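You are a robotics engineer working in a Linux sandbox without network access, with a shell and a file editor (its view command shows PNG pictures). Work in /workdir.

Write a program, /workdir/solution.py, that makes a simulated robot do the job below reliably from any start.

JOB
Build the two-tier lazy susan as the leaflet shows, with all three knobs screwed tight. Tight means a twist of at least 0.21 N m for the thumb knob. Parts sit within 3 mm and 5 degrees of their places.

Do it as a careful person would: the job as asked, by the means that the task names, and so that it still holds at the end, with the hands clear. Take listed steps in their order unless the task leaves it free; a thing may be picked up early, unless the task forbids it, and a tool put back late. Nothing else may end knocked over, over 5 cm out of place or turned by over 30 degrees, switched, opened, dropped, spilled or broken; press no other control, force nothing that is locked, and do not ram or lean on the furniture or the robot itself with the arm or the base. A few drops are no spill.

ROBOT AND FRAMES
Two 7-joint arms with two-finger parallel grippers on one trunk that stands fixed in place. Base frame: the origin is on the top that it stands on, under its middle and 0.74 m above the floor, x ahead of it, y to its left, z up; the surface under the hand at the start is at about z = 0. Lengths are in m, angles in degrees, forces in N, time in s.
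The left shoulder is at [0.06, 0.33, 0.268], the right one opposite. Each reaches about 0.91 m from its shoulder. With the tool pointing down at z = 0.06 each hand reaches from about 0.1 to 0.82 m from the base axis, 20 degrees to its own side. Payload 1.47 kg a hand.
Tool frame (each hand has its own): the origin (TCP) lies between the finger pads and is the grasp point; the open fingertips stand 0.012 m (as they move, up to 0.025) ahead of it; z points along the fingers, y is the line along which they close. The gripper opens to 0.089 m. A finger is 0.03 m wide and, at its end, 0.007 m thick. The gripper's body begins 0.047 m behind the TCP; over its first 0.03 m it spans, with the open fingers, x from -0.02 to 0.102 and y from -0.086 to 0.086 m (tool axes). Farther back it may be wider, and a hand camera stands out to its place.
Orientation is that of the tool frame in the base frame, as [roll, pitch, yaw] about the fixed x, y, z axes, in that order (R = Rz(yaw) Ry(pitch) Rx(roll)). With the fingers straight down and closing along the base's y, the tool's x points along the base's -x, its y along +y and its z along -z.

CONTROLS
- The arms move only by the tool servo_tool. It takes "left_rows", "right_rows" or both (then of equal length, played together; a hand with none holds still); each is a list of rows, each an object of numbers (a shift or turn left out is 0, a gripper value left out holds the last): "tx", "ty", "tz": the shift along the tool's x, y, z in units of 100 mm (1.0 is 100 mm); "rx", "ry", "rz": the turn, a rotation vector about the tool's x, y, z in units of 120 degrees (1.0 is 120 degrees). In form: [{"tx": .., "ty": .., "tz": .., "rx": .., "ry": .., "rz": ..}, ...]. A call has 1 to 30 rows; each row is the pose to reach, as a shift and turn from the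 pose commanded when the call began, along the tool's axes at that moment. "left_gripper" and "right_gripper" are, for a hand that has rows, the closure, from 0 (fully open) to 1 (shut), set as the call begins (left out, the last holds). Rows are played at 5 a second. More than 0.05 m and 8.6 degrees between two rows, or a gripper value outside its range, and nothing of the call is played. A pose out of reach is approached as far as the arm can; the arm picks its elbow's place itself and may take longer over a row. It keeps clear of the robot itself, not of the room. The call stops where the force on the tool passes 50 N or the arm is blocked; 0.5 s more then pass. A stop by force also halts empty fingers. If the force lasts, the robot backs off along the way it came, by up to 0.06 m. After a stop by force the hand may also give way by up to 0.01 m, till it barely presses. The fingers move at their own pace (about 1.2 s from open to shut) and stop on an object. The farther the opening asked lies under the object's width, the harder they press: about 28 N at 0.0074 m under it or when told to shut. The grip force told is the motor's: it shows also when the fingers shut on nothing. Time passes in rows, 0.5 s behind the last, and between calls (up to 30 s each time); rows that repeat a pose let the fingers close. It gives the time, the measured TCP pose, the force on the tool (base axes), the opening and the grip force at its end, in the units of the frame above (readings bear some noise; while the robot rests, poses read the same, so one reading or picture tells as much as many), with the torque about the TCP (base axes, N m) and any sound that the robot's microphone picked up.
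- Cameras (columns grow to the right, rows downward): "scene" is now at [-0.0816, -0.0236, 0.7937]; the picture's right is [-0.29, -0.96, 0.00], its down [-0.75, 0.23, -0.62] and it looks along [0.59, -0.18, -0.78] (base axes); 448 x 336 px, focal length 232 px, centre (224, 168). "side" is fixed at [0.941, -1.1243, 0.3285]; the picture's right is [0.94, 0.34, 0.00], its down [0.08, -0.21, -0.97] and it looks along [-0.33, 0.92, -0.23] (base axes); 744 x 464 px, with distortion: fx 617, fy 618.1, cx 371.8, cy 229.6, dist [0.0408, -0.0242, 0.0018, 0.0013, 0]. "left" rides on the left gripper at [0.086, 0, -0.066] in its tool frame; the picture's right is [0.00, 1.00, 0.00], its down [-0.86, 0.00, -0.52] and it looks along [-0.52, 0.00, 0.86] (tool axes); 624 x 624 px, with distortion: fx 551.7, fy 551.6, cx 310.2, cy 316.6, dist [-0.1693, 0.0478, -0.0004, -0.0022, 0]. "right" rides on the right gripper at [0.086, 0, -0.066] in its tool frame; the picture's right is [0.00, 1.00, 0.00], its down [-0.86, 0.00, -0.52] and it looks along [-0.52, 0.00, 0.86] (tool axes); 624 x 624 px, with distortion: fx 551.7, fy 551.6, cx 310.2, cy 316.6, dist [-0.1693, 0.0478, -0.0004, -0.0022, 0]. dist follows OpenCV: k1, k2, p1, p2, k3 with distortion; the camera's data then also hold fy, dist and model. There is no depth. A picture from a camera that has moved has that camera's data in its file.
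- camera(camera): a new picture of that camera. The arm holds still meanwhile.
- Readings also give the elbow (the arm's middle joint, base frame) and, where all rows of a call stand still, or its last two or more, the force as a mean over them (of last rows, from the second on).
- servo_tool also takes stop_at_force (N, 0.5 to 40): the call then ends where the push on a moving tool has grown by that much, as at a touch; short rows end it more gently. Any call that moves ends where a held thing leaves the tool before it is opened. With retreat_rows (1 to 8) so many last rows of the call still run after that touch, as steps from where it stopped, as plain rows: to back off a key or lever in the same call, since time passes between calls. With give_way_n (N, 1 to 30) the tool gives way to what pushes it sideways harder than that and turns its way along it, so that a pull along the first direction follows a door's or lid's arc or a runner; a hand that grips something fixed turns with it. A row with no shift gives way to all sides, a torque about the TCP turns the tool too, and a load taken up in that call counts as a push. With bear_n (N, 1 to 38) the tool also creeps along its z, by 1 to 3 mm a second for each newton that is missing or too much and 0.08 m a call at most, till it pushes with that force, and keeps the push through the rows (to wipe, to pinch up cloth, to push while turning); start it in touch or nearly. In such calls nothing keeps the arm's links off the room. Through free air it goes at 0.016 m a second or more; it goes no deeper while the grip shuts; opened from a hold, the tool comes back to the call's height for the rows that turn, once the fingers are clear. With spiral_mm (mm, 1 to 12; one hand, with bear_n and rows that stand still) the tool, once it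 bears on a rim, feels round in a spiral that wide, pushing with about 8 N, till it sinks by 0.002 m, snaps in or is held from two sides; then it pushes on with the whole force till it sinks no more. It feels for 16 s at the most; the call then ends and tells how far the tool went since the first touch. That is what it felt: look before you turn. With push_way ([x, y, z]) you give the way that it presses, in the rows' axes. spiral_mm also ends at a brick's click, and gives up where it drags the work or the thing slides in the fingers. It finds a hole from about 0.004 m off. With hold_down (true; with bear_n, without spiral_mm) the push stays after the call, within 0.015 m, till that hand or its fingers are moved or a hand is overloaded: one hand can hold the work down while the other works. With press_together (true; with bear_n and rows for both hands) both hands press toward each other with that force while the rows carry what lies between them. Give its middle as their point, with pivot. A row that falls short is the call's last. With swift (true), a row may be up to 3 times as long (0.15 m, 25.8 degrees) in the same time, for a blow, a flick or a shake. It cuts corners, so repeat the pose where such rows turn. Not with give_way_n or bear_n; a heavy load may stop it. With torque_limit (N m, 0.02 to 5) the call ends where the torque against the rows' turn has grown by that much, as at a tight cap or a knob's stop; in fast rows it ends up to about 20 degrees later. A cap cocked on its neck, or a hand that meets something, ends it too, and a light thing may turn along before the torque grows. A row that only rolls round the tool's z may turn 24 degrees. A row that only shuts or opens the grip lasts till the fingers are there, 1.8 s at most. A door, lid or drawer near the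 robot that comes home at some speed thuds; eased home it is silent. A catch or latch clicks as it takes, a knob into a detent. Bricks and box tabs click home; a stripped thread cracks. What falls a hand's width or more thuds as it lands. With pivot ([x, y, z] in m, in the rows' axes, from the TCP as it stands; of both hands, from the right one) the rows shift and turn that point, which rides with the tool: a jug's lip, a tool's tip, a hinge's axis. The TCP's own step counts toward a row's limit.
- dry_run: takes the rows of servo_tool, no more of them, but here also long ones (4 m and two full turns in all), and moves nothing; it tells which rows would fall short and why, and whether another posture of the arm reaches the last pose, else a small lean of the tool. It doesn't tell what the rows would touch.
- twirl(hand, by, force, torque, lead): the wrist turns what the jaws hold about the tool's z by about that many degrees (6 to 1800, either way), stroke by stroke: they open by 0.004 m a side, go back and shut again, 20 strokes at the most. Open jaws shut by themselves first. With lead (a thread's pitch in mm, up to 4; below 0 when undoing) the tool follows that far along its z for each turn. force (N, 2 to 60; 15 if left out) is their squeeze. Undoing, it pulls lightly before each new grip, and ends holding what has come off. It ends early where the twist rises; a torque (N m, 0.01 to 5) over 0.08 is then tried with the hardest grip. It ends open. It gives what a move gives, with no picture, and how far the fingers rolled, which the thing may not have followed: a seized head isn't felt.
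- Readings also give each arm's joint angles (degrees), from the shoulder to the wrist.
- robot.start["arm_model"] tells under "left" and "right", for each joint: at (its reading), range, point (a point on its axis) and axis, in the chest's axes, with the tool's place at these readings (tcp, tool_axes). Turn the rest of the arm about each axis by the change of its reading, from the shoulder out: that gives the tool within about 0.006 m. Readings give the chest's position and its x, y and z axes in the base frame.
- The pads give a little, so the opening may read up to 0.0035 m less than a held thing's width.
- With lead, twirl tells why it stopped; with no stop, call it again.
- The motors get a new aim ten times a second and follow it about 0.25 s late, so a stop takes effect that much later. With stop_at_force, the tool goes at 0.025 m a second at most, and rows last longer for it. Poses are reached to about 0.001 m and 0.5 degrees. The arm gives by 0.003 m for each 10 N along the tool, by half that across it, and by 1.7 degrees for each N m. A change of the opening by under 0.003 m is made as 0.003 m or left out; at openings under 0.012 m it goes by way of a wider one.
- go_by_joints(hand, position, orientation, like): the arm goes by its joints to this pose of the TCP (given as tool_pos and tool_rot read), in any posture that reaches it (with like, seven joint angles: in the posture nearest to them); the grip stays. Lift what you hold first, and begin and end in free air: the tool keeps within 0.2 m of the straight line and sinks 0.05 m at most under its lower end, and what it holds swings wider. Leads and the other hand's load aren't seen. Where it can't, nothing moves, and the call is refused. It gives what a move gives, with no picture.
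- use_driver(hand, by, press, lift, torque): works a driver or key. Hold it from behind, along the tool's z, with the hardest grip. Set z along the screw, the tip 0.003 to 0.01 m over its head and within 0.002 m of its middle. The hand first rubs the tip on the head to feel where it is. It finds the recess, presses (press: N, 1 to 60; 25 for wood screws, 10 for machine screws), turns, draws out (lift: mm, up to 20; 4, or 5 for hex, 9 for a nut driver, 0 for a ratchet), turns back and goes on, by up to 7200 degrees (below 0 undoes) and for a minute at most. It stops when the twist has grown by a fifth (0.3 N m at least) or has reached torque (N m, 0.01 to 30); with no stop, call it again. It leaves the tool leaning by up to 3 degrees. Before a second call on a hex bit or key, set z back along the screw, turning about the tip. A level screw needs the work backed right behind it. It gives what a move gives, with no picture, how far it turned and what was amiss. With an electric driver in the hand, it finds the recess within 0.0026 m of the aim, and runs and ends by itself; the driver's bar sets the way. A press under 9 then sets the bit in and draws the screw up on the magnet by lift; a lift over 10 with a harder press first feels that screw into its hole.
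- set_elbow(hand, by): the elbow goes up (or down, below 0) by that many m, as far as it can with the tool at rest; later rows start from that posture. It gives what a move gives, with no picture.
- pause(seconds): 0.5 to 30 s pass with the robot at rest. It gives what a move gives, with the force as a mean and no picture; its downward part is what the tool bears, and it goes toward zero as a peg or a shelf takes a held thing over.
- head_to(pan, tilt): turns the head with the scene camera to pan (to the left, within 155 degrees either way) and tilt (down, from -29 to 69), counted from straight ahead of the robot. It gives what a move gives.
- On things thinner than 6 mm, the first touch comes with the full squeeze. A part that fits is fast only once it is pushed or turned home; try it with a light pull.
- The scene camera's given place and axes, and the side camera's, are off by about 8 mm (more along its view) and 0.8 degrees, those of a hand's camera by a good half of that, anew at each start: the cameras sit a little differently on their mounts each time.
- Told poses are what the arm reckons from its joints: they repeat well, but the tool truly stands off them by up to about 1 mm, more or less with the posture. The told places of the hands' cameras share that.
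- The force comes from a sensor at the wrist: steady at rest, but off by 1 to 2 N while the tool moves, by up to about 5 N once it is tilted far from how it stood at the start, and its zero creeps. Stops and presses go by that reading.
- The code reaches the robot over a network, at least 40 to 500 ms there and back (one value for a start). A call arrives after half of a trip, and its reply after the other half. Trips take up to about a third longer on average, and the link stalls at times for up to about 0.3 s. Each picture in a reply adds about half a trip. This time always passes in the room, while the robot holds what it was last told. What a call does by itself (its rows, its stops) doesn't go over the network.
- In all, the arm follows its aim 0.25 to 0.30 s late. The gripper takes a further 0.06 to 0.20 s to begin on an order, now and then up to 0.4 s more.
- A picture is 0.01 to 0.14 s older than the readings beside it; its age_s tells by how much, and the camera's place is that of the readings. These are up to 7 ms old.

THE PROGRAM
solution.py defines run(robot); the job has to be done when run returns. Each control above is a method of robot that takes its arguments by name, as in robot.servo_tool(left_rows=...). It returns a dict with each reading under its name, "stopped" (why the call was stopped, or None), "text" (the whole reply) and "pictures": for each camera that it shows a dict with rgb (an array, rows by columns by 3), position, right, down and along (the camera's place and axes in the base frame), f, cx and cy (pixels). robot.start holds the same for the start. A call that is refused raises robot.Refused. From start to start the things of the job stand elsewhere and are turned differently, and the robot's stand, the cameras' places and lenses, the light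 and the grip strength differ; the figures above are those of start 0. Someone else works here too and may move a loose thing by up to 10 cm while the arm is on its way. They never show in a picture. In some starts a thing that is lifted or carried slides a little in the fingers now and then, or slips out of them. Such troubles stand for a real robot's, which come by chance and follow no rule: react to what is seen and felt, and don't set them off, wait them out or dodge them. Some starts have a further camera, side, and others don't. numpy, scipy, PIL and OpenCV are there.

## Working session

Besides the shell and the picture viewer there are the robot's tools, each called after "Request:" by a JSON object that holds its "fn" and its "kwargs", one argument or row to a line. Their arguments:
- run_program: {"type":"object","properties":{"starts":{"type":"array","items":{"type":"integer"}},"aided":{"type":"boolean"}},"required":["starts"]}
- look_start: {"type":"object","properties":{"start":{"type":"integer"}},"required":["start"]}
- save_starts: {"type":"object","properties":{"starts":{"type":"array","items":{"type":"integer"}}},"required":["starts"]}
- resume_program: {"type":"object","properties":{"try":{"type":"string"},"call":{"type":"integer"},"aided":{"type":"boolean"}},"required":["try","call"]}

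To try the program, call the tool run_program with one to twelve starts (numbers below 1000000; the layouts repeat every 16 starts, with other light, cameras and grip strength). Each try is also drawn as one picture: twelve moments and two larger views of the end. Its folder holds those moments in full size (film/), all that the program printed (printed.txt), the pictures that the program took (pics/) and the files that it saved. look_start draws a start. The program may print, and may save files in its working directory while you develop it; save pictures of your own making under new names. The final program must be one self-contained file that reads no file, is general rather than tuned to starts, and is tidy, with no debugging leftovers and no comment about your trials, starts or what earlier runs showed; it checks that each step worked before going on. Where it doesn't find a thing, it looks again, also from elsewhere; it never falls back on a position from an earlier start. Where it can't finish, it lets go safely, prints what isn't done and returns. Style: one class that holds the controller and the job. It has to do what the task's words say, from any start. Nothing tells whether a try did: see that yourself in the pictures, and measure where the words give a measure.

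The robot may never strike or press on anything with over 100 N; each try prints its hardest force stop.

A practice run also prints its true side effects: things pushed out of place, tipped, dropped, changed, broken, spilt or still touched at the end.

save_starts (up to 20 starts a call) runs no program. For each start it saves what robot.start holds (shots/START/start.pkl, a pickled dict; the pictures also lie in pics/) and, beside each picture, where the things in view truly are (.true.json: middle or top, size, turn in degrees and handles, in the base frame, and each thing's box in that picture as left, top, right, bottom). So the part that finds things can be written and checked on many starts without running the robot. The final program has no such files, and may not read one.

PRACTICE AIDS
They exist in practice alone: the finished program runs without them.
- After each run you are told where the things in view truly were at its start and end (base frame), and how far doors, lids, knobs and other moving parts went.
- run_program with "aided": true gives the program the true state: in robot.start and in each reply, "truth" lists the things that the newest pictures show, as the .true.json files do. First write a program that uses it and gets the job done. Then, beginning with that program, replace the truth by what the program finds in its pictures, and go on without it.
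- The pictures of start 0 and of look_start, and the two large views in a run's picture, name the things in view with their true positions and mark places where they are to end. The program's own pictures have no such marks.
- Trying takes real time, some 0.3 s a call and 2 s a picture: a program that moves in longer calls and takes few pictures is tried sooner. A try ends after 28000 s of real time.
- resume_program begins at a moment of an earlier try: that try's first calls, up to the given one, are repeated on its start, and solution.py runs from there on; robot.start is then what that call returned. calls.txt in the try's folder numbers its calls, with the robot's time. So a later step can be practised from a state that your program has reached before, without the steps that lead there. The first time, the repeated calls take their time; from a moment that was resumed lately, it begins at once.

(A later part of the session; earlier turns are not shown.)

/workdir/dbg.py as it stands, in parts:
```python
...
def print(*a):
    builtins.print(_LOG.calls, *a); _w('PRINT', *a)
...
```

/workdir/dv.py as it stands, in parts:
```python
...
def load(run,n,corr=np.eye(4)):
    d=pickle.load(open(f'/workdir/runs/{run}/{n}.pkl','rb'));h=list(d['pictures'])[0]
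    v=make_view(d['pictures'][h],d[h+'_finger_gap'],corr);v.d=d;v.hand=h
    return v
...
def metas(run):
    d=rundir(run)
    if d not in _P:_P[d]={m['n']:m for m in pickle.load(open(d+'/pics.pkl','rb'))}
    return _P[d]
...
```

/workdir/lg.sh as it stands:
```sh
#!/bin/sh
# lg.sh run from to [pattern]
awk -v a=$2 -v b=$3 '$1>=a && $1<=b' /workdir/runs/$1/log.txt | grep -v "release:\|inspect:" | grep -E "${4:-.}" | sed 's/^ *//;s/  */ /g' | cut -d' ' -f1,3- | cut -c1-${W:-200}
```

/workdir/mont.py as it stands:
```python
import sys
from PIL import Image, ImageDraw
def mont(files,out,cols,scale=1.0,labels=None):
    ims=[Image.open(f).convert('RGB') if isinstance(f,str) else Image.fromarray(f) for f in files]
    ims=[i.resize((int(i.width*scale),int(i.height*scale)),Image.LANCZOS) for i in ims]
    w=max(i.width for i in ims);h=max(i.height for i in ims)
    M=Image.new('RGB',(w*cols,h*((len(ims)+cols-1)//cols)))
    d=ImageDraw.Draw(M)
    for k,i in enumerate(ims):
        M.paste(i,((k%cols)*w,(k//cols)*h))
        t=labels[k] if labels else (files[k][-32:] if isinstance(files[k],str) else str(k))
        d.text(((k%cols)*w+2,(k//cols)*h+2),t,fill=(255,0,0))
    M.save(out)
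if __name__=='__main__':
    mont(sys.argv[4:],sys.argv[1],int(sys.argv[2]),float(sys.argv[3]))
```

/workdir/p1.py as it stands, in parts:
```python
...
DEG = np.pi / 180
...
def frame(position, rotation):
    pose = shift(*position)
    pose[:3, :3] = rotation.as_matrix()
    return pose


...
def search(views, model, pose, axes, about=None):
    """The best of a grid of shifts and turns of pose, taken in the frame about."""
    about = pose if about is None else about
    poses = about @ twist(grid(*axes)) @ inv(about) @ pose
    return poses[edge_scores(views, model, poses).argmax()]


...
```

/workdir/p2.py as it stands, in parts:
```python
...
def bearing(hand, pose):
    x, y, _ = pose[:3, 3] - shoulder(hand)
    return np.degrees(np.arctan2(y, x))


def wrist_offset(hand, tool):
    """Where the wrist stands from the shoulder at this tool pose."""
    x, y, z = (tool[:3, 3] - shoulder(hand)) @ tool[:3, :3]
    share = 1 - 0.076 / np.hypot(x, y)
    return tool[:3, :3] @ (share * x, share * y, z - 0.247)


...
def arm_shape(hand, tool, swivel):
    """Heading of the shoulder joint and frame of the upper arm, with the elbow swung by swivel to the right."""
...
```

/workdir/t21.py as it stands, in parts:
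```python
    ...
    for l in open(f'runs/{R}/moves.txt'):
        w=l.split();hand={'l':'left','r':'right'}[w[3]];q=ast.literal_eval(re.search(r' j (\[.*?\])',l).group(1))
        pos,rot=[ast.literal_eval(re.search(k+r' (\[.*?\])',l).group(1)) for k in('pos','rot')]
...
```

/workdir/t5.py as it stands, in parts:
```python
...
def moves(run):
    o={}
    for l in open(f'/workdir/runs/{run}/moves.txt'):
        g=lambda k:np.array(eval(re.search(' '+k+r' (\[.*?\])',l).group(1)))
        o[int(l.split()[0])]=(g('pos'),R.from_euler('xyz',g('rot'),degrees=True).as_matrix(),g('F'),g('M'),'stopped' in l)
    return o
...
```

```bash
cd /workdir && W=230 ./lg.sh 016_start11 300 500 | grep -v "refit \[v[0-9]* v[0-9]*\] knob.*None" | head -120
```

```text
301 lower_load (565.2 -88.8 126.3 y-74.0 t0.0) 0.019 => True 
308 refit [v306 v308] upper tier (565.2 -88.8 126.3 y46.0 t0.0) 0.009 [ ] => (566.4 -89.3 127.0 y45.9 t0.3) T<566.0 -89.0 126.0 y-163.0 t0> 
308 inspect => None axis (566.4 -89.3 0.3 y45.9 t0.0) built [(0.0 0.0 126.0 y0.0 t0.0)] 
308 add: knob
310 pick: Plan[0.0 left knob at (683.5 191.3 8.2 y0.0 t0.0) tool (683.5 191.3 42.0 y-15.0 t180.0) -> (502.4 -73.1 136.3 y-29.1 t0.0) tool (502.4 -73.1 170.0 y-44.1 t180.0)]
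313 refit [v313] knob (683.5 191.3 8.2 y0.0 t0.0) => (685.0 192.9 10.3 y-0.0 t0.0) T<685.0 193.0 9.0 y-91.0 t0> 
313 refit [v313] knob (685.0 192.9 10.3 y-0.0 t0.0) => (685.1 193.0 10.8 y-0.0 t0.0) T<685.0 193.0 9.0 y-91.0 t0> 
315 refit [v313 v315] knob (685.0 192.9 10.3 y-0.0 t0.0) => (684.4 192.1 8.7 y-0.0 t0.0) T<685.0 193.0 9.0 y-91.0 t0> 
315 refit [v315] knob (684.4 192.1 8.7 y-0.0 t0.0) => (684.6 191.9 9.1 y-0.0 t0.0) T<685.0 193.0 9.0 y-91.0 t0> 
321 seat_load: (502.4 -73.1 136.3 y-29.1 t0.0)
323 held_pose [v323] knob (0.5 0.0 34.3 y-15.0 t179.7) => (0.5 0.0 34.3 y-15.0 t179.7) world (502.9 -73.7 175.9 y-29.1 t0.2)T<503.0 -73.0 176.0 y-120.0 t0> 
323 sight_seat v323 => (-1.1 -1.3 0.0 y0.0 t0.0) 
325 held_pose [v323 v325] knob (0.5 0.0 34.3 y-15.0 t179.7) => (0.5 0.0 34.3 y-15.0 t179.7) world (501.6 -73.8 146.2 y-29.1 t0.2)T<502.0 -74.0 146.0 y-120.0 t0> 
325 sight_seat v325 => (-0.0 2.8 0.0 y-0.3 t0.0) 
327 lower_load (501.0 -73.5 136.3 y-29.4 t0.0) 0.009 => True 
334 refit [v332 v334] upper tier (564.9 -89.9 126.3 y45.6 t0.0) 0.009 [ ] [ ] => (565.7 -88.9 126.6 y46.2 t0.4) T<566.0 -88.0 126.0 y-163.0 t0> 
334 refit [v332 v334] knob (501.6 -73.1 130.6 y166.2 t0.0) 0.009 => (500.4 -72.7 135.2 y166.2 t0.0) T<501.0 -74.0 136.0 y-120.0 t0> 
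334 refit [v332 v334] upper tier (565.7 -88.9 126.6 y46.2 t0.0) 0.009 [ ] [] => (565.7 -88.9 126.7 y46.0 t0.3) T<566.0 -88.0 126.0 y-163.0 t0> 
334 inspect => None axis (565.7 -88.9 0.7 y46.0 t0.0) built [(-33.0 57.2 134.6 y120.0 t0.0)] 
334 pick: Plan[0.0 left knob at (633.0 284.5 8.1 y0.0 t0.0) tool (633.0 284.5 41.9 y0.0 t180.0) -> (611.5 -41.4 136.7 y-29.0 t0.0) tool (611.5 -41.4 170.5 y-29.0 t180.0)]
337 refit [v337] knob (633.0 284.5 8.1 y0.0 t0.0) => (632.1 285.5 7.8 y-0.0 t0.0) T<633.0 285.0 9.0 y-74.0 t0> 
337 refit [v337] knob (632.1 285.5 7.8 y-0.0 t0.0) => (632.1 285.5 7.7 y-0.0 t0.0) T<633.0 285.0 9.0 y-74.0 t0> 
339 refit [v337 v339] knob (632.1 285.5 7.8 y-0.0 t0.0) => (632.2 285.2 8.3 y-0.0 t0.0) T<633.0 285.0 9.0 y-74.0 t0> 
339 refit [v339] knob (632.2 285.2 8.3 y-0.0 t0.0) => (632.5 284.9 8.9 y-0.0 t0.0) T<633.0 285.0 9.0 y-74.0 t0> 
345 seat_load: (611.5 -41.4 136.7 y-29.0 t0.0)
347 held_pose [v347] knob (-0.1 0.1 34.2 y0.1 t179.6) => (-0.1 0.1 34.2 y0.1 t179.6) world (611.1 -41.4 175.9 y-29.4 t0.1)T<611.0 -41.0 177.0 y-103.0 t0> 
347 sight_seat v347 => (-0.7 -1.0 0.0 y0.1 t0.0) 
349 held_pose [v347 v349] knob (-0.1 0.1 34.2 y0.1 t179.6) => (-0.1 0.1 34.2 y0.1 t179.6) world (611.4 -40.7 146.5 y-28.9 t0.1)T<612.0 -40.0 147.0 y-102.0 t0> 
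349 sight_seat v349 => (0.4 2.6 -0.0 y-0.3 t0.0) 
351 lower_load (611.2 -41.1 136.7 y-29.1 t0.0) 0.009 => True 
358 refit [v356 v358] upper tier (565.2 -88.5 126.7 y45.9 t0.0) 0.009 [ ] [ ] => (566.0 -88.8 126.6 y45.8 t0.2) T<566.0 -89.0 126.0 y-163.0 t0> 
358 refit [v356 v358] knob (502.0 -72.7 130.6 y165.8 t0.0) 0.009 => (501.0 -72.8 135.8 y165.8 t0.0) T<501.0 -74.0 136.0 y-120.0 t0> 
358 refit [v356 v358] upper tier (566.0 -88.8 126.6 y45.8 t0.0) 0.009 [ ] [] => (565.9 -88.8 126.6 y45.9 t0.1) T<566.0 -89.0 126.0 y-163.0 t0> 
358 inspect => None axis (565.9 -88.8 0.6 y45.9 t0.0) built [(-33.0 57.2 135.2 y120.0 t0.0)] 
358 PRINT Setback: a knob has left its place
358 let_go:
360 survey:
384 take_stock [v363 v365 v367 v369 v371 v376 v378 v380 v382 v384] => None axis (565.0 -88.3 0.6 y45.9 t0.0) {ring:[] lower tier:[] post:[] upper tier:[] knob:[(537.0 47.6 11.8 y0.0 t0.0)]} 5s
384 add: knob
391 refit [v389 v391] upper tier (565.0 -88.3 126.6 y45.9 t0.0) 0.009 [ ] [ ] => (565.9 -87.8 128.7 y46.9 t0.2) T<566.0 -89.0 126.0 y-163.0 t0> 
391 refit [v389 v391] knob (501.6 -72.9 132.0 y166.9 t0.0) 0.009 => (501.1 -72.7 138.6 y166.9 t0.0) T<501.0 -74.0 136.0 y-120.0 t0> 
391 refit [v389 v391] upper tier (565.9 -87.8 128.0 y46.9 t0.0) 0.009 [ ] [] => (565.9 -87.8 128.7 y46.9 t0.2) T<566.0 -89.0 126.0 y-163.0 t0> 
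391 inspect => None axis (565.9 -87.8 2.0 y46.9 t0.0) built [(-33.0 57.2 136.6 y120.0 t0.0)] 
391 pick: Plan[2.2 right knob at (537.0 47.6 11.8 y0.0 t0.0) tool (538.7 53.8 48.7 y75.0 t165.0) -> (585.1 -150.9 138.0 y-58.1 t0.0) tool (591.2 -149.1 174.9 y16.9 t165.0)]
396 refit [v396] knob (537.0 47.6 11.8 y0.0 t0.0) => (538.2 48.5 11.9 y-0.0 t0.0) T<538.0 47.0 9.0 y-91.0 t0> 
396 refit [v396] knob (538.2 48.5 11.9 y-0.0 t0.0) => (537.6 48.4 10.5 y0.0 t0.0) T<538.0 47.0 9.0 y-91.0 t0> 
398 refit [v396 v398] knob (538.2 48.5 11.9 y-0.0 t0.0) => (537.6 48.5 10.9 y-0.0 t0.0) T<538.0 47.0 9.0 y-91.0 t0> 
398 refit [v398] knob (537.6 48.5 10.9 y-0.0 t0.0) => (537.6 48.6 10.9 y-0.0 t0.0) T<538.0 47.0 9.0 y-91.0 t0> 
404 seat_load: (585.1 -150.9 138.0 y-58.1 t0.0)
406 held_pose [v406] knob (3.1 0.2 37.5 y75.4 t164.8) => (3.1 0.2 37.5 y75.4 t164.8) world (584.1 -150.0 177.2 y-57.9 t0.1)T<584.0 -151.0 175.0 y-149.0 t0> 
406 sight_seat v406 => (0.1 1.6 0.0 y-0.1 t0.0) 
408 held_pose [v406 v408] knob (3.1 0.2 37.5 y75.4 t164.8) => (3.1 0.2 37.5 y75.4 t164.8) world (585.1 -150.9 147.1 y-58.3 t0.1)T<585.0 -152.0 145.0 y-149.0 t0> 
408 sight_seat v408 => (0.2 1.6 0.0 y-0.2 t0.0) 
410 lower_load (584.5 -151.0 138.0 y-58.4 t0.0) 0.009 => True 
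417 refit [v415 v417] upper tier (565.6 -87.8 128.0 y46.6 t0.0) 0.009 [ ] [ ] => (565.8 -88.0 128.6 y46.6 t0.2) T<566.0 -89.0 126.0 y-164.0 t0> 
417 refit [v415 v417] knob (501.6 -72.7 132.0 y166.6 t0.0) 0.009 => (500.9 -72.5 138.4 y166.6 t0.0) T<501.0 -73.0 136.0 y-120.0 t0> 
417 refit [v415 v417] knob (584.6 -151.2 132.0 y-73.4 t0.0) 0.009 => (584.4 -151.8 137.4 y-73.4 t0.0) T<584.0 -152.0 136.0 y-149.0 t0> 
417 refit [v415 v417] upper tier (565.8 -88.0 128.0 y46.6 t0.0) 0.009 [ ] [] => (565.8 -88.0 128.6 y46.5 t0.3) T<566.0 -89.0 126.0 y-164.0 t0> 
417 inspect => None axis (565.8 -88.0 2.0 y46.5 t0.0) built [(-33.0 57.2 136.4 y120.0 t0.0) (-33.0 -57.2 135.4 y-120.0 t0.0)] 
417 PRINT Setback: no loose knob was seen
417 let_go:
419 survey:
443 take_stock [v422 v424 v426 v428 v430 v435 v437 v439 v441 v443] => None axis (565.6 -88.0 2.0 y46.5 t0.0) {ring:[] lower tier:[] post:[] upper tier:[] knob:[(609.9 -57.3 143.7 y-25.6 t87.1)]} 4s
443 add: knob
448 refit [v446 v448] upper tier (565.6 -88.0 128.0 y46.5 t0.0) 0.009 [ ] [ ] => (565.8 -89.0 126.5 y45.5 t0.2) T<566.0 -89.0 126.0 y-164.0 t0> 
448 refit [v446 v448] knob (501.9 -72.4 130.5 y165.5 t0.0) 0.009 => (500.5 -72.1 134.7 y165.5 t0.0) T<501.0 -73.0 136.0 y-120.0 t0> 
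448 refit [v446 v448] knob (583.4 -152.6 130.5 y-74.5 t0.0) 0.009 => (583.0 -152.8 134.3 y-74.5 t0.0) T<584.0 -152.0 136.0 y-149.0 t0> 
448 refit [v446 v448] upper tier (565.8 -89.0 126.5 y45.5 t0.0) 0.009 [ ] [] => (565.9 -89.0 126.5 y45.2 t0.2) T<566.0 -89.0 126.0 y-164.0 t0> 
448 inspect => None axis (565.9 -89.0 0.5 y45.2 t0.0) built [(-33.0 57.2 134.2 y120.0 t0.0) (-33.0 -57.2 133.8 y-120.0 t0.0)] 
448 set_aside: knob (609.9 -57.3 143.7 y-25.6 t87.1) (500.0 -57.3 0.0 y0.0 t0.0)
448 pick: Plan[4.2 right knob at (609.9 -57.3 143.7 y-25.6 t87.1) tool (621.3 -65.4 165.1 y55.0 t177.1) -> (502.7 77.3 22.1 y66.8 t90.0) tool (510.2 90.3 42.8 y150.0 t180.0)]
453 refit [v453] knob (609.9 -57.3 143.7 y-25.6 t87.1) => (608.7 -56.3 145.3 y33.3 t89.8) T<621.0 -67.0 127.0 y-151.0 t94> 
453 refit [v453] knob (608.7 -56.3 145.3 y33.3 t89.8) => (609.2 -56.3 146.4 y130.6 t92.9) T<621.0 -67.0 127.0 y-151.0 t94> 
455 refit [v453 v455] knob (608.7 -56.3 145.3 y33.3 t89.8) => (609.6 -56.3 147.6 y132.5 t93.5) T<621.0 -67.0 127.0 y-151.0 t94> 
455 refit [v455] knob (609.6 -56.3 147.6 y132.5 t93.5) => (609.5 -55.9 148.1 y135.3 t95.3) T<621.0 -67.0 127.0 y-151.0 t94> 
461 put_down: (502.7 77.3 22.1 y66.8 t90.0)
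465 set_aside: knob (502.5 77.1 25.1 y8.3 t89.9) (500.0 77.1 0.0 y0.0 t0.0)
465 pick: Plan[7.9 left knob at (502.5 77.1 25.1 y8.3 t89.9) tool (519.0 105.7 43.4 y-120.1 t128.1) -> (510.0 90.0 9.0 y-150.0 t0.0) tool (525.8 99.1 42.0 y30.0 t142.0)]
471 refit [v471] knob (502.5 77.1 25.1 y8.3 t89.9) => (502.8 78.1 23.7 y-119.2 t93.7) T<511.0 91.0 6.0 y-52.0 t94> 
471 refit [v471] knob (502.8 78.1 23.7 y-119.2 t93.7) => (502.8 78.0 24.0 y-119.3 t94.0) T<511.0 91.0 6.0 y-52.0 t94> 
473 PRINT Setback: the knob isn't where it was
473 let_go:
475 survey:
```

```bash
cd /workdir; awk '($1>=324 && $1<=331) || ($1>=348 && $1<=355)' runs/016_start11/moves.txt | cut -c1-250; W=230 ./lg.sh 016_start11 471 835 'PRINT|pick|screw|set_aside|lower_load|take_stock|turn_car' | head -50
```

```text
 324  769.0 servo l n9 {'at_force': 12} pos [0.5018, -0.0732, 0.1801] rot [180.0, 0.1, -44.0] F [-0.8, -0.2, -0.8] M [0.03, -0.11, 0.02] gap 0.0276 gf 23.0 j [35, 27, 9, 88, -5, 65, 1]  
 326  771.0 servo l n4 {'at_force': 12} pos [0.5005, -0.0729, 0.1793] rot [180.0, 0.1, -44.0] F [-0.8, -0.4, -0.8] M [0.07, -0.11, 0.02] gap 0.0276 gf 23.1 j [35, 27, 9, 89, -5, 64, 1]  
 327  774.5 servo l n14 {'at_force': 3.5} pos [0.5009, -0.0732, 0.1696] rot [180.0, 0.1, -44.0] F [-0.7, 0.2, -0.1] M [-0.05, -0.12, 0.02] gap 0.0276 gf 22.9 j [35, 28, 9, 90, -5, 63, 2] stopped in row 14 (left hand): the force on the tool changed by
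 328  775.9 servo l n1 {'_gripper': 0.57} pos [0.5009, -0.0732, 0.1695] rot [180.0, 0.1, -44.0] F [-1.0, 0.1, -0.7] M [-0.01, -0.14, 0.03] gap 0.0392 gf 0.1 j [35, 28, 9, 90, -5, 63, 2]  
 329  778.7 servo l n10 {'at_force': 12} pos [0.5005, -0.0728, 0.2039] rot [180.0, 0.1, -44.0] F [-1.5, 0.0, -0.5] M [0.0, -0.21, 0.03] gap 0.0392 gf 0.1 j [35, 26, 10, 86, -5, 68, 1]  
 330  780.5 servo l n1 {'_gripper': 0.0} pos [0.5005, -0.0728, 0.2037] rot [180.0, 0.1, -44.0] F [-1.3, 0.0, -0.6] M [0.01, -0.17, 0.03] gap 0.0888 gf 0.0 j [35, 26, 10, 86, -5, 68, 1]  
 331  784.1 servo l n14  pos [0.5688, -0.0898, 0.2796] rot [-179.7, -15.1, 15.0] F [-1.2, 0.1, -0.6] M [0.0, -0.19, 0.01] gap 0.0888 gf 0.1 j [46, 32, -3, 68, -12, 73, 61]  
 348  818.6 servo l n9 {'at_force': 12} pos [0.6116, -0.04, 0.1804] rot [-180.0, -0.4, -28.7] F [-0.8, 0.0, -0.6] M [0.0, -0.11, 0.03] gap 0.0276 gf 22.5 j [30, 42, 6, 64, -4, 73, 7]  
 350  820.6 servo l n4 {'at_force': 12} pos [0.6114, -0.0404, 0.1794] rot [-180.0, -0.4, -28.7] F [-0.9, 0.0, -0.5] M [-0.01, -0.12, 0.03] gap 0.0276 gf 22.5 j [30, 42, 6, 64, -4, 73, 7]  
 351  823.6 servo l n14 {'at_force': 3.5} pos [0.6114, -0.0409, 0.1733] rot [-180.0, -0.4, -28.7] F [-0.8, 0.0, 0.4] M [0.0, -0.11, 0.03] gap 0.0276 gf 22.7 j [30, 43, 6, 65, -4, 72, 7] stopped in row 11 (left hand): the force on the tool changed by 
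 352  824.7 servo l n1 {'_gripper': 0.57} pos [0.6114, -0.0409, 0.1732] rot [-180.0, -0.4, -28.7] F [-1.0, 0.2, -0.5] M [-0.02, -0.13, 0.03] gap 0.0392 gf 0.0 j [30, 43, 6, 65, -4, 72, 7]  
 353  827.5 servo l n10 {'at_force': 12} pos [0.611, -0.0408, 0.2081] rot [-180.0, -0.4, -28.7] F [-1.1, -0.2, -0.9] M [0.02, -0.15, 0.03] gap 0.0392 gf 0.0 j [30, 42, 6, 60, -4, 78, 7]  
 354  829.2 servo l n1 {'_gripper': 0.0} pos [0.611, -0.0408, 0.2078] rot [-180.0, -0.4, -28.7] F [-1.1, 0.0, -0.6] M [0.0, -0.15, 0.03] gap 0.0888 gf 0.1 j [30, 42, 6, 60, -4, 78, 7]  
 355  832.3 servo l n11  pos [0.5682, -0.0881, 0.2794] rot [-179.7, -14.8, 15.2] F [-1.1, -0.2, -0.8] M [0.04, -0.18, 0.02] gap 0.0888 gf 0.1 j [46, 32, -4, 68, -11, 73, 61]  
473 PRINT Setback: the knob isn't where it was
501 take_stock [v480 v482 v484 v486 v488 v493 v495 v497 v499 v501] => None axis (565.7 -88.1 0.5 y45.2 t0.0) {ring:[] lower tier:[] post:[] upper tier:[] knob:[(552.8 65.2 21.6 y30.4 t82.8)]} 4s
506 set_aside: knob (552.8 65.2 21.6 y30.4 t82.8) (500.0 65.2 0.0 y0.0 t0.0)
506 pick: Plan[5.6 right knob at (552.8 65.2 21.6 y30.4 t82.8) tool (562.7 74.0 43.5 y108.3 t164.6) -> (502.7 77.3 22.1 y150.0 t90.0) tool (510.2 90.3 42.8 y150.0 t180.0)]
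523 set_aside: knob (502.9 76.8 26.0 y150.0 t90.0) (500.0 76.8 0.0 y0.0 t0.0)
523 pick: Plan[7.9 left knob at (502.9 76.8 26.0 y150.0 t90.0) tool (519.5 105.3 44.3 y-119.8 t128.0) -> (510.0 90.0 9.0 y-135.0 t0.0) tool (525.8 99.1 42.0 y30.0 t142.0)]
543 pick: Plan[0.6 right knob at (510.5 89.9 9.7 y-135.0 t0.2) tool (510.4 90.0 43.5 y60.0 t179.8) -> (611.3 -40.3 138.0 y-163.5 t0.0) tool (611.3 -40.3 171.8 y31.5 t180.0)]
560 lower_load (611.5 -40.3 138.0 y-163.9 t0.0) 0.009 => True 
567 screw: 0
646 screw => None 
646 screw: 1
699 screw => None 
699 screw: 2
760 PRINT Setback: the knob didn't come tight
786 take_stock [v765 v767 v769 v771 v773 v778 v780 v782 v784 v786] => None axis (565.9 -88.1 2.0 y46.2 t0.0) {ring:[] lower tier:[] post:[] upper tier:[] knob:[]} 4s
786 screw: 2
828 screw => None 
835 PRINT The lazy susan is built.
```

```bash
cd /workdir && cat > t23.py <<'E'
# depth at which each lower_load stopped, against its target
import re,sys,glob,ast,numpy as np
from dv import *
for f in sorted(glob.glob('/workdir/runs/%s/log.txt'%sys.argv[1])):
    R=f.split('/')[-2];M=metas(R);mv={int(l.split()[0]):l for l in open(f.replace('log.txt','moves.txt'))}
    out=[]
    for l in open(f):
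        m=re.search(r'^\s*(\d+).*lower_load \((\S+) (\S+) (\S+) .*=> (\w+)',l)
        if not m: continue
        n=int(m[1]);k=max(i for i in M if i<n);load=M[k]['load']
        pos,rot=[ast.literal_eval(re.search(w+r' (\[.*?\])',mv[n]).group(1)) for w in('pos','rot')]
        p=frame(pos,Rotation.from_euler('xyz',rot,degrees=True))@load['hold']
        out.append('%s%.1f%s%s'%(load['kind'][0],p[2,3]*1e3-float(m[4]),'' if m[5]=='True' else 'X','' if 'stopped in' in mv[n] else '~'))
    print(R,*out)
E
python t23.py '01[236]*'
```

```text
012_start0 r1.3X l1.3X p0.6X p17.5X p17.6X p17.5X p17.4X p17.4X p17.3X p3.5X p1.1X k1.1X k10.6X k9.5X k9.5X k9.7X k9.4X
012_start1 r3.2X r3.0X r3.2X r1.8X l1.8X p0.9X p1.2X p1.4X k0.6X k0.2X k0.6X
012_start10 k1.9X r2.0X l1.1X p0.4X p17.0X p17.0X p16.9X p17.1X p17.6X p17.2X p17.2X p17.2X p-0.1X p2.3X u1.9X
012_start3 r1.7X l0.8X p0.2X p0.5X u8.7X u7.6X u7.5X u8.6X u7.9X u7.8X u7.5X u7.5X u1.3X k5.1X k4.8X k4.5X k4.5X k4.8X k4.2X k4.1X k0.1X~ k2.2X k6.5X k2.0X k1.8X
012_start4 r-0.0X l4.8X l1.6X p1.9X p0.6X p1.3X
012_start7 r1.7X l13.2X l2.0X p18.1X p18.4X p0.5X p1.9X p1.4X k11.8X k10.3X k10.2X k10.1X k10.2X k10.8X
013_start0 r1.5 l1.7 p2.8 p0.6 p0.5 u-1.7 k-1.5 k-1.2 k-0.9
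013_start1 r1.0 l1.9 p-0.1 p0.9 p1.9 u0.2 k0.5 k-0.3 k-0.4
013_start10 r1.5 l2.0 p2.1 p0.8 p0.1 u0.8 k-0.5 k-0.2 k-1.0
013_start13 r0.5 l1.7 p1.2 p0.2 p-0.6 u-0.3 k-1.0 k-0.6
013_start4 r0.9 l1.4 p1.7 p-0.3
013_start7 r1.3 l2.0 p2.2 p0.3 p0.8 u0.1 k-0.2 k0.0 k-0.3
016_start1 r1.9 l2.0 p0.8 p-1.1 p-0.1 u-2.0~ k-1.3 k-2.4~ k-1.2
016_start11 r3.1 l1.1 p-0.1 p-0.0 p-0.2 u-2.5 k-1.0 k2.4 k-0.8 k-0.6
016_start12 r1.6 l1.4 p2.6 p0.7 p-0.4 u-0.2 k0.6 k1.0 k-0.9
016_start13 r1.3 l1.4 p-0.0 p0.5 p-0.0 u-0.4 k-0.4 k-0.4 k-0.3
016_start14 r2.0 l1.4 p0.7 p-0.1 p-0.1 u-0.4 k-0.4 k-0.4 k-1.0
016_start15 r0.9 l1.3 p1.1 p0.1 p14.2X p-0.5 u-1.1 k-0.5 k-0.4 k-1.5
016_start4 r2.0 l1.4 p1.9 p1.2 u-1.2 k-0.4 k-1.5 k-1.0
016_start5 r1.4 l1.2 p0.8 p0.7 p0.9 u-0.2 k-0.3 k-0.0 k0.9
016_start6 r1.5 l2.6 p0.7 p0.7 p0.8 u-0.3 k0.1 k-0.2 k0.1
016_start7 r1.6 l2.3 p1.8 p0.6 p1.3 u0.1 k0.2 k0.1 k-0.7
016_start8
016_start9 r0.9 l0.8 p0.8 p-0.4 p-0.7 u-1.3 k-0.8 k-0.8 k-0.5
```

```bash
cd /workdir && awk '($1>=708 && $1<=762)' runs/016_start11/moves.txt | sed -E 's/ gf .* j / j /; s/stopped in row/sir/' | cut -c1-215
```

```text
 708 1611.7 servo r n6 {'at_force': 12} pos [0.5848, -0.1516, 0.1962] rot [179.9, -0.1, 106.6] F [0.5, -0.3, 0.9] M [0.05, 0.07, -0.01] gap 0.04 j [5, 18, 16, 100, -5, 63, -84]  
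 709 1614.7 servo r n11 {'at_force': 5} pos [0.5844, -0.1518, 0.1711] rot [179.9, -0.1, 106.6] F [0.3, -0.2, 0.7] M [0.03, 0.03, 0.01] gap 0.04 j [5, 20, 16, 102, -6, 59, -84]  
 710 1616.3 servo r n1 {'_gripper': 1.0} pos [0.5846, -0.1518, 0.1715] rot [179.9, -0.1, 106.6] F [0.4, -0.3, 0.8] M [0.04, 0.06, 0.0] gap 0.0276 j [5, 19, 16, 102, -6, 59, -84]  
 711 1621.5 servo r n14 {'ue_limit': 0.08} pos [0.5846, -0.1515, 0.1708] rot [179.6, 0.0, -131.4] F [0.0, -0.2, 1.1] M [0.09, 0.21, 0.01] gap 0.0276 j [34, 20, -18, 102, 7, 60, 145]  
 712 1622.6 servo r n1 {'_gripper': 0.58} pos [0.5846, -0.1515, 0.1707] rot [179.7, 0.0, -131.3] F [0.7, -0.3, 0.7] M [0.04, 0.1, -0.01] gap 0.0372 j [34, 20, -18, 102, 7, 60, 145]  
 713 1625.7 servo r n11  pos [0.5843, -0.1514, 0.171] rot [-179.7, 0.1, 106.5] F [0.8, -0.5, 0.9] M [0.07, 0.11, -0.02] gap 0.0372 j [6, 20, 15, 102, -6, 60, -84]  
 714 1627.1 servo r n1 {'_gripper': 1.0} pos [0.5843, -0.1513, 0.1709] rot [-179.8, 0.1, 106.5] F [0.5, -0.3, 0.8] M [0.04, 0.1, -0.01] gap 0.0276 j [6, 20, 14, 102, -6, 59, -84]  
 715 1632.7 servo r n14 {'ue_limit': 0.08} pos [0.584, -0.1522, 0.1704] rot [179.9, -0.4, -131.2] F [0.1, -0.5, 1.1] M [-0.03, 0.07, 0.02] gap 0.0276 j [33, 20, -16, 102, 6, 60, 146]  
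 716 1633.8 servo r n1 {'_gripper': 0.58} pos [0.5841, -0.152, 0.1703] rot [179.9, -0.3, -131.2] F [0.6, -0.6, 0.7] M [0.09, 0.09, -0.02] gap 0.0372 j [33, 20, -16, 102, 6, 60, 146]  
 717 1636.8 servo r n11  pos [0.5846, -0.1522, 0.1713] rot [180.0, 0.2, 106.4] F [0.6, 0.1, 1.0] M [-0.02, 0.08, -0.02] gap 0.0372 j [4, 20, 16, 102, -6, 59, -83]  
 718 1638.5 servo r n1 {'_gripper': 1.0} pos [0.5844, -0.1521, 0.171] rot [-179.8, 0.1, 106.4] F [0.3, -0.1, 1.3] M [0.01, 0.04, 0.0] gap 0.0276 j [5, 20, 16, 102, -6, 60, -83]  
 719 1644.0 servo r n14 {'ue_limit': 0.08} pos [0.5844, -0.1514, 0.1702] rot [179.7, -0.1, -131.5] F [-0.3, -0.1, 1.1] M [0.12, 0.18, 0.02] gap 0.0276 j [34, 20, -18, 102, 7, 60, 145]  
 720 1645.4 servo r n1 {'_gripper': 0.58} pos [0.5843, -0.1518, 0.1702] rot [179.9, 0.0, -131.4] F [0.4, -0.5, 0.7] M [0.08, 0.06, 0.01] gap 0.0372 j [34, 20, -18, 102, 7, 59, 145]  
 721 1648.5 servo r n11  pos [0.5843, -0.1514, 0.1707] rot [-179.9, 0.2, 106.8] F [0.4, -0.1, 0.7] M [0.03, 0.07, 0.0] gap 0.0372 j [6, 20, 14, 102, -6, 59, -84]  
 722 1650.1 servo r n1 {'_gripper': 1.0} pos [0.584, -0.1522, 0.171] rot [180.0, 0.0, 106.7] F [0.2, -0.5, 1.2] M [0.07, 0.03, 0.0] gap 0.0276 j [6, 19, 14, 102, -6, 59, -84]  
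 723 1654.8 servo r n14 {'ue_limit': 0.08} pos [0.5842, -0.1522, 0.1704] rot [179.9, -0.1, -131.2] F [0.0, -1.0, 1.4] M [0.0, 0.09, 0.03] gap 0.0276 j [32, 20, -16, 102, 6, 59, 146]  
 724 1656.2 servo r n1 {'_gripper': 0.58} pos [0.5842, -0.1517, 0.1703] rot [179.9, -0.2, -131.0] F [0.4, -0.1, 0.8] M [0.02, 0.06, 0.01] gap 0.0372 j [32, 20, -16, 102, 6, 59, 146]  
 725 1659.3 servo r n11  pos [0.5842, -0.1522, 0.1717] rot [180.0, -0.1, 106.5] F [0.8, -0.3, 0.6] M [0.02, 0.11, 0.01] gap 0.0372 j [4, 20, 16, 102, -6, 59, -84]  
 726 1660.7 servo r n1 {'_gripper': 1.0} pos [0.584, -0.1514, 0.172] rot [179.9, 0.0, 106.5] F [0.4, 0.0, 1.1] M [-0.01, 0.06, 0.0] gap 0.0281 j [4, 19, 16, 102, -6, 59, -84]  
 727 1666.3 servo r n14 {'ue_limit': 0.08} pos [0.5842, -0.152, 0.1711] rot [179.8, 0.0, -131.3] F [0.3, -0.2, 0.6] M [0.06, 0.11, 0.01] gap 0.0281 j [34, 20, -18, 102, 7, 59, 145]  
 728 1667.6 servo r n1 {'_gripper': 0.58} pos [0.5842, -0.152, 0.1711] rot [179.8, 0.0, -131.2] F [0.3, -0.3, 0.6] M [0.05, 0.04, -0.01] gap 0.0372 j [34, 20, -17, 102, 7, 59, 145]  
 729 1670.7 servo r n11  pos [0.5848, -0.1518, 0.1704] rot [-179.9, -0.2, 106.5] F [0.6, -0.2, 1.0] M [0.03, 0.07, -0.01] gap 0.0372 j [6, 20, 15, 102, -6, 59, -84]  
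 730 1672.3 servo r n1 {'_gripper': 1.0} pos [0.5845, -0.1519, 0.1706] rot [-180.0, -0.1, 106.5] F [0.3, -0.4, 1.0] M [0.04, 0.05, 0.01] gap 0.0276 j [6, 20, 15, 102, -6, 59, -84]  
 731 1674.0 servo r n14 {'ue_limit': 0.08} pos [0.5846, -0.1523, 0.1704] rot [-179.9, -0.2, 51.3] F [0.7, -0.1, 0.8] M [0.0, 0.04, -0.03] gap 0.0276 j [12, 19, 8, 102, -3, 59, -31] sir 5 (right hand): the torque gre
 732 1675.4 servo r n1 {'_gripper': 0.58} pos [0.5844, -0.152, 0.1704] rot [-179.9, -0.2, 51.3] F [0.4, -0.1, 0.9] M [0.02, 0.06, 0.0] gap 0.0372 j [12, 19, 8, 102, -3, 59, -31]  
 733 1676.8 servo r n3  pos [0.5838, -0.1525, 0.1715] rot [180.0, -0.1, 106.4] F [0.4, -0.2, 0.7] M [0.03, 0.06, 0.0] gap 0.0372 j [5, 19, 15, 102, -6, 59, -84]  
 734 1678.2 servo r n1 {'_gripper': 1.0} pos [0.5838, -0.1522, 0.1714] rot [180.0, -0.1, 106.5] F [0.6, -0.1, 0.9] M [0.02, 0.08, 0.0] gap 0.0276 j [5, 19, 15, 102, -6, 59, -84]  
 735 1679.2 servo r n1  pos [0.5837, -0.1521, 0.1714] rot [-180.0, -0.1, 101.5] F [0.5, -0.2, 0.8] M [0.04, 0.08, 0.02] gap 0.0276 j [6, 19, 15, 102, -6, 59, -79]  
 736 1680.1 servo r n1  pos [0.5837, -0.1522, 0.1714] rot [180.0, -0.1, 96.7] F [0.4, -0.4, 0.7] M [0.08, 0.08, 0.02] gap 0.0276 j [6, 19, 14, 102, -5, 59, -74]  
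 737 1681.1 servo r n1  pos [0.5837, -0.1524, 0.1713] rot [-179.9, -0.1, 91.2] F [0.4, -0.2, 0.9] M [0.01, 0.09, 0.01] gap 0.0276 j [7, 19, 13, 102, -5, 59, -69]  
 738 1682.1 servo r n1  pos [0.5841, -0.1521, 0.1713] rot [-179.7, -0.1, 86.3] F [-0.6, 0.0, 1.3] M [0.01, 0.12, 0.02] gap 0.0276 j [8, 19, 13, 102, -5, 59, -64]  
 739 1683.1 servo r n1  pos [0.5839, -0.1521, 0.1713] rot [-179.8, -0.1, 81.4] F [0.2, -0.1, 0.8] M [0.04, 0.09, 0.02] gap 0.0276 j [8, 19, 12, 102, -4, 59, -60]  
 740 1684.0 servo r n1  pos [0.5839, -0.1523, 0.1713] rot [-179.7, -0.1, 76.3] F [0.1, -0.1, 1.1] M [0.04, 0.05, 0.02] gap 0.0276 j [9, 19, 11, 102, -4, 59, -55]  
 741 1685.1 servo r n1  pos [0.5839, -0.1521, 0.1713] rot [-179.7, -0.1, 71.4] F [0.4, -0.3, 0.8] M [0.01, 0.07, 0.01] gap 0.0276 j [9, 19, 11, 102, -4, 59, -50]  
 742 1686.0 servo r n1  pos [0.5839, -0.1522, 0.1713] rot [-179.7, -0.1, 66.5] F [0.2, -0.2, 0.9] M [0.04, 0.06, 0.03] gap 0.0276 j [10, 19, 10, 102, -4, 59, -45]  
 743 1687.0 servo r n1  pos [0.5839, -0.1523, 0.1712] rot [-179.7, -0.1, 61.4] F [0.1, -0.2, 0.8] M [0.07, 0.04, 0.02] gap 0.0276 j [10, 19, 10, 102, -3, 59, -41]  
 744 1687.9 servo r n1  pos [0.5838, -0.1521, 0.1712] rot [-179.7, -0.1, 56.5] F [0.3, -0.6, 0.9] M [0.05, 0.07, 0.04] gap 0.0276 j [11, 19, 9, 102, -3, 59, -36]  
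 745 1688.9 servo r n1  pos [0.5838, -0.1521, 0.1712] rot [-179.7, -0.1, 51.5] F [0.2, -0.3, 1.0] M [0.06, 0.05, 0.01] gap 0.0276 j [11, 19, 8, 102, -3, 59, -31]  
 746 1689.9 servo r n1  pos [0.5838, -0.1522, 0.1712] rot [-179.6, -0.1, 46.6] F [0.2, -0.2, 0.7] M [0.05, 0.06, 0.01] gap 0.0276 j [12, 19, 8, 102, -2, 59, -26]  
 747 1690.9 servo r n1  pos [0.5837, -0.1521, 0.1712] rot [-179.7, -0.1, 41.3] F [0.4, -0.6, 0.9] M [0.04, 0.07, 0.02] gap 0.0276 j [12, 19, 7, 102, -2, 59, -21]  
 748 1691.9 servo r n1  pos [0.5837, -0.1521, 0.1712] rot [-179.7, -0.1, 36.2] F [0.2, -0.2, 0.8] M [0.05, 0.05, 0.02] gap 0.0276 j [13, 19, 6, 102, -2, 59, -16]  
 749 1692.9 servo r n1  pos [0.5841, -0.1524, 0.1712] rot [-179.6, 0.0, 31.5] F [-0.3, -0.5, 1.1] M [0.09, 0.1, 0.01] gap 0.0276 j [14, 19, 6, 102, -2, 59, -12]  
 750 1693.9 servo r n1  pos [0.5842, -0.1523, 0.1711] rot [-179.7, 0.0, 26.4] F [0.1, -0.5, 0.9] M [0.04, 0.04, 0.02] gap 0.0276 j [14, 19, 5, 102, -2, 59, -7]  
 751 1694.8 servo r n1  pos [0.5842, -0.1523, 0.1711] rot [-179.7, 0.0, 21.3] F [0.2, -0.4, 0.9] M [0.05, 0.04, 0.02] gap 0.0276 j [15, 19, 4, 102, -1, 59, -2]  
 752 1696.0 servo r n1  pos [0.5842, -0.1523, 0.1711] rot [-179.7, 0.0, 16.2] F [0.3, -0.2, 0.9] M [0.04, 0.05, 0.01] gap 0.0276 j [15, 19, 4, 102, -1, 59, 3]  
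 753 1697.0 servo r n1  pos [0.5841, -0.1523, 0.1711] rot [-179.7, 0.0, 11.4] F [0.2, -0.5, 0.8] M [0.04, 0.05, 0.02] gap 0.0276 j [16, 19, 3, 102, -1, 59, 8]  
 754 1697.9 servo r n1  pos [0.5841, -0.1522, 0.1711] rot [-179.7, 0.0, 6.3] F [0.2, -0.1, 1.0] M [0.02, 0.04, 0.02] gap 0.0276 j [16, 19, 2, 102, -1, 59, 13]  
 755 1699.0 servo r n1  pos [0.5841, -0.1522, 0.1711] rot [-179.7, 0.0, 1.4] F [0.3, -0.2, 0.9] M [0.04, 0.06, 0.01] gap 0.0276 j [17, 19, 2, 102, 0, 59, 18]  
 756 1699.9 servo r n1  pos [0.584, -0.1522, 0.171] rot [-179.7, 0.0, -3.6] F [0.4, -0.1, 0.8] M [0.03, 0.07, 0.02] gap 0.0276 j [18, 19, 1, 102, 0, 59, 22]  
 757 1701.0 servo r n1  pos [0.584, -0.1522, 0.171] rot [-179.8, 0.0, -8.5] F [0.3, -0.2, 0.9] M [0.05, 0.08, 0.02] gap 0.0276 j [18, 19, 1, 102, 0, 59, 27]  
 758 1701.9 servo r n1  pos [0.584, -0.1522, 0.171] rot [-179.8, 0.0, -13.5] F [0.5, -0.4, 0.8] M [0.05, 0.09, 0.02] gap 0.0276 j [19, 19, 0, 102, 0, 59, 32]  
 759 1703.3 servo r n1 {'_gripper': 0.55} pos [0.584, -0.1522, 0.171] rot [-179.8, 0.0, -13.5] F [0.4, -0.3, 0.7] M [0.04, 0.06, -0.01] gap 0.0404 j [19, 19, 0, 102, 0, 59, 32]  
 760 1706.5 servo r n12 {'at_force': 12} pos [0.5842, -0.1521, 0.2113] rot [-179.8, 0.0, -13.5] F [0.5, -0.3, 0.6] M [0.06, 0.06, 0.0] gap 0.0404 j [19, 17, 0, 99, 0, 65, 32]  
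 761 1707.8 servo r n1 {'_gripper': 0.39} pos [0.5841, -0.1521, 0.2111] rot [-179.8, 0.0, -13.5] F [0.6, -0.3, 0.6] M [0.06, 0.07, -0.01] gap 0.0545 j [19, 17, 0, 99, 0, 65, 32]  
 762 1709.8 servo r n6 {'at_force': 12} pos [0.5843, -0.1524, 0.2212] rot [-179.8, 0.0, -13.5] F [0.7, 0.0, 0.8] M [0.0, 0.11, -0.01] gap 0.0545 j [18, 16, 0, 98, 0, 66, 32]  
```

```bash
cd /workdir
cat > t24.py <<'E'
from dv import *
from t19 import AM
print([list(r) for r in AM['right']['range']])
def j2(hand,t): 
    u=arm_shape(hand,t,0)[1];a=bearing(hand,t)*DEG
    return np.degrees(np.arcsin(u[:2,0]@(np.cos(a),np.sin(a))))
for pos,rot in (([0.3363,-0.3481,0.2454],[-176.5,-17.9,-18.5]),([0.3377,-0.3834,0.2177],[-179.9,-7.8,-87.2]),([.338,-.34,.04],[180,0,0]),([.338,-.34,.1],[180,0,0]),([.338,-.34,.16],[180,0,0]),([.26,-.34,.04],[180,0,0]),([.26,-.34,.1],[180,0,0]),([.5,-.33,.34],[180,-26,0])):
    t=frame(pos,Rotation.from_euler('xyz',rot,degrees=True));print(pos,'%.3f'%norm(wrist_offset('right',t)),'%.0f'%j2('right',t))
E
python t24.py; for s in 7 13 12; do python - <<E
import re,ast
L=[(ast.literal_eval(re.search(r' j (\[.*?\])',l).group(1)),l) for l in open('runs/016_start$s/moves.txt')]
for j,l in sorted(L,key=lambda x:-x[0][3])[:2]: print($s,re.sub(r' F .* j ',' j ',l)[:170].strip())
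E
done; grep -h "t-shirt" -A3 shots/*/pics/*scene.true.json | head -0; python - <<'E'
import json,glob
for s in range(16):
    T={}
    for f in glob.glob(f'/workdir/shots/{s}/**/*.true.json',recursive=True):
        d=json.load(open(f));d=d if isinstance(d,list) else d.get('things',d)
        for t in d: T[t['name']]=t
    print(s,{k[:12]:[round(x,2) for x in v.get('centre',v.get('top'))[:2]] for k,v in T.items() if k in('lower tier','upper tier','lazy susan base') or 'air' in k or 'shirt' in k})
E
```

```text
[[-175.0, 175.0], [-116.0, 118.0], [-175.0, 175.0], [-3.0, 181.0], [-175.0, 175.0], [-95.0, 178.0], [-175.0, 175.0]]
[0.3363, -0.3481, 0.2454] 0.227 -59
[0.3377, -0.3834, 0.2177] 0.278 -38
[0.338, -0.34, 0.04] 0.203 -12
[0.338, -0.34, 0.1] 0.217 -26
[0.338, -0.34, 0.16] 0.245 -35
[0.26, -0.34, 0.04] 0.126 -33
[0.26, -0.34, 0.1] 0.147 -51
[0.5, -0.33, 0.34] 0.371 -27
7 30   73.8 servo r n18  pos [0.3865, -0.353, 0.2452] rot [179.9, -22.2, -4.5] j [2, -48, -6, 160, -7, 46, 6]
7 110  265.7 servo r n12 {'at_force': 5} pos [0.3823, -0.3545, 0.0403] rot [179.9, -0.1, -2.7] j [20, -5, -25, 159, -5, 25, 2]
13 30   75.7 servo r n18  pos [0.416, -0.3877, 0.2416] rot [180.0, -22.2, -9.6] j [0, -39, -9, 156, -9, 41, 7]
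13 102  248.3 servo r n14  pos [0.4184, -0.3885, 0.0732] rot [179.6, -0.1, -1.8] j [16, -4, -25, 150, -4, 33, -4]
12 30   74.4 servo r n18  pos [0.4315, -0.3065, 0.242] rot [-180.0, -21.8, 3.3] j [12, -36, -8, 154, -8, 40, 6]
12 51  120.6 servo l n18  pos [0.4185, 0.403, 0.2353] rot [-179.7, -22.0, 11.2] j [20, -42, -29, 154, -31, 44, 23]
0 {'lazy susan b': [0.54, -0.16], 'lower tier': [0.46, -0.53], 'upper tier': [0.48, 0.2], 'small yellow': [0.35, 0.41]}
1 {'lazy susan b': [0.52, 0.25], 'lower tier': [0.55, 0.01], 'upper tier': [0.47, 0.55]}
2 {'lazy susan b': [0.53, -0.07], 'lower tier': [0.55, -0.41], 'upper tier': [0.53, 0.26], 'small yellow': [0.35, 0.51]}
3 {'lazy susan b': [0.48, -0.06], 'lower tier': [0.5, -0.39], 'upper tier': [0.48, 0.3]}
4 {'lazy susan b': [0.55, -0.05], 'lower tier': [0.52, -0.39], 'upper tier': [0.49, 0.31]}
5 {'lazy susan b': [0.62, -0.04], 'lower tier': [0.55, -0.4], 'upper tier': [0.51, 0.26]}
6 {'lazy susan b': [0.57, 0.08], 'lower tier': [0.52, -0.23], 'upper tier': [0.49, 0.41], 'small yellow': [0.3, 0.66]}
7 {'lazy susan b': [0.41, -0.04], 'lower tier': [0.38, -0.36], 'upper tier': [0.44, 0.3]}
8 {'lazy susan b': [0.43, 0.02], 'lower tier': [0.34, -0.34], 'upper tier': [0.43, 0.35]}
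9 {'lazy susan b': [0.54, -0.04], 'lower tier': [0.5, -0.37], 'upper tier': [0.48, 0.29]}
10 {'lazy susan b': [0.5, -0.09], 'lower tier': [0.42, -0.48], 'upper tier': [0.41, 0.21]}
11 {'lazy susan b': [0.56, -0.09], 'lower tier': [0.59, -0.44], 'upper tier': [0.47, 0.24], 'small yellow': [0.35, 0.46]}
12 {'lazy susan b': [0.47, 0.03], 'lower tier': [0.44, -0.31], 'upper tier': [0.42, 0.4]}
13 {'lazy susan b': [0.49, -0.02], 'lower tier': [0.42, -0.39], 'upper tier': [0.48, 0.3]}
14 {'lazy susan b': [0.55, -0.06], 'lower tier': [0.52, -0.39], 'upper tier': [0.53, 0.3], 'small yellow': [0.35, 0.56]}
15 {'lazy susan b': [0.56, -0.03], 'lower tier': [0.48, -0.39], 'upper tier': [0.48, 0.3]}
```

```bash
cd /workdir && python - <<'E'
import re,ast
for s in (7,11):
  L=[(ast.literal_eval(re.search(r' j (\[.*?\])',l).group(1)),l) for l in open(f'runs/016_start{s}/moves.txt')]
  idx=[i for i,(j,l) in enumerate(L) if abs(j[2])>75]
  for i in sorted(set(idx+[i-1 for i in idx]+[i+1 for i in idx])):
    if 'gripper' not in L[i][1]: print(s,re.sub(r' F .* j ',' j ',L[i][1])[:150].strip())
E
```

```text
7 300  647.1 servo l n11 {'at_force': 12} pos [0.4661, 0.173, 0.078] rot [179.9, -52.0, -60.1] j [-64, 19, 74, 148, 102, 24, -153]
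7 301  655.0 servo l n14  pos [0.5363, 0.1462, 0.3197] rot [180.0, 0.2, -21.0] j [-126, -8, 144, 94, 4, 80, -3]
7 302  658.7 go_by l n0  pos [0.5356, 0.1459, 0.3196] rot [-179.9, 0.3, -21.0] j [20, 6, 1, 94, 0, 80, 0]
11 253  611.2 servo l n19 {'at_force': 12} pos [0.5398, 0.1423, 0.1665] rot [179.7, 38.3, 89.8] j [-64, 42, 81, 124, -6, 40, 104]
11 254  616.6 servo l n23  pos [0.5359, 0.1441, 0.3204] rot [179.9, -0.1, -21.3] j [-47, 37, 93, 92, -37, 90, 26]
11 255  619.4 go_by l n0  pos [0.5348, 0.1442, 0.3195] rot [179.9, 0.1, -21.5] j [21, 6, 1, 95, 0, 79, 0]
```

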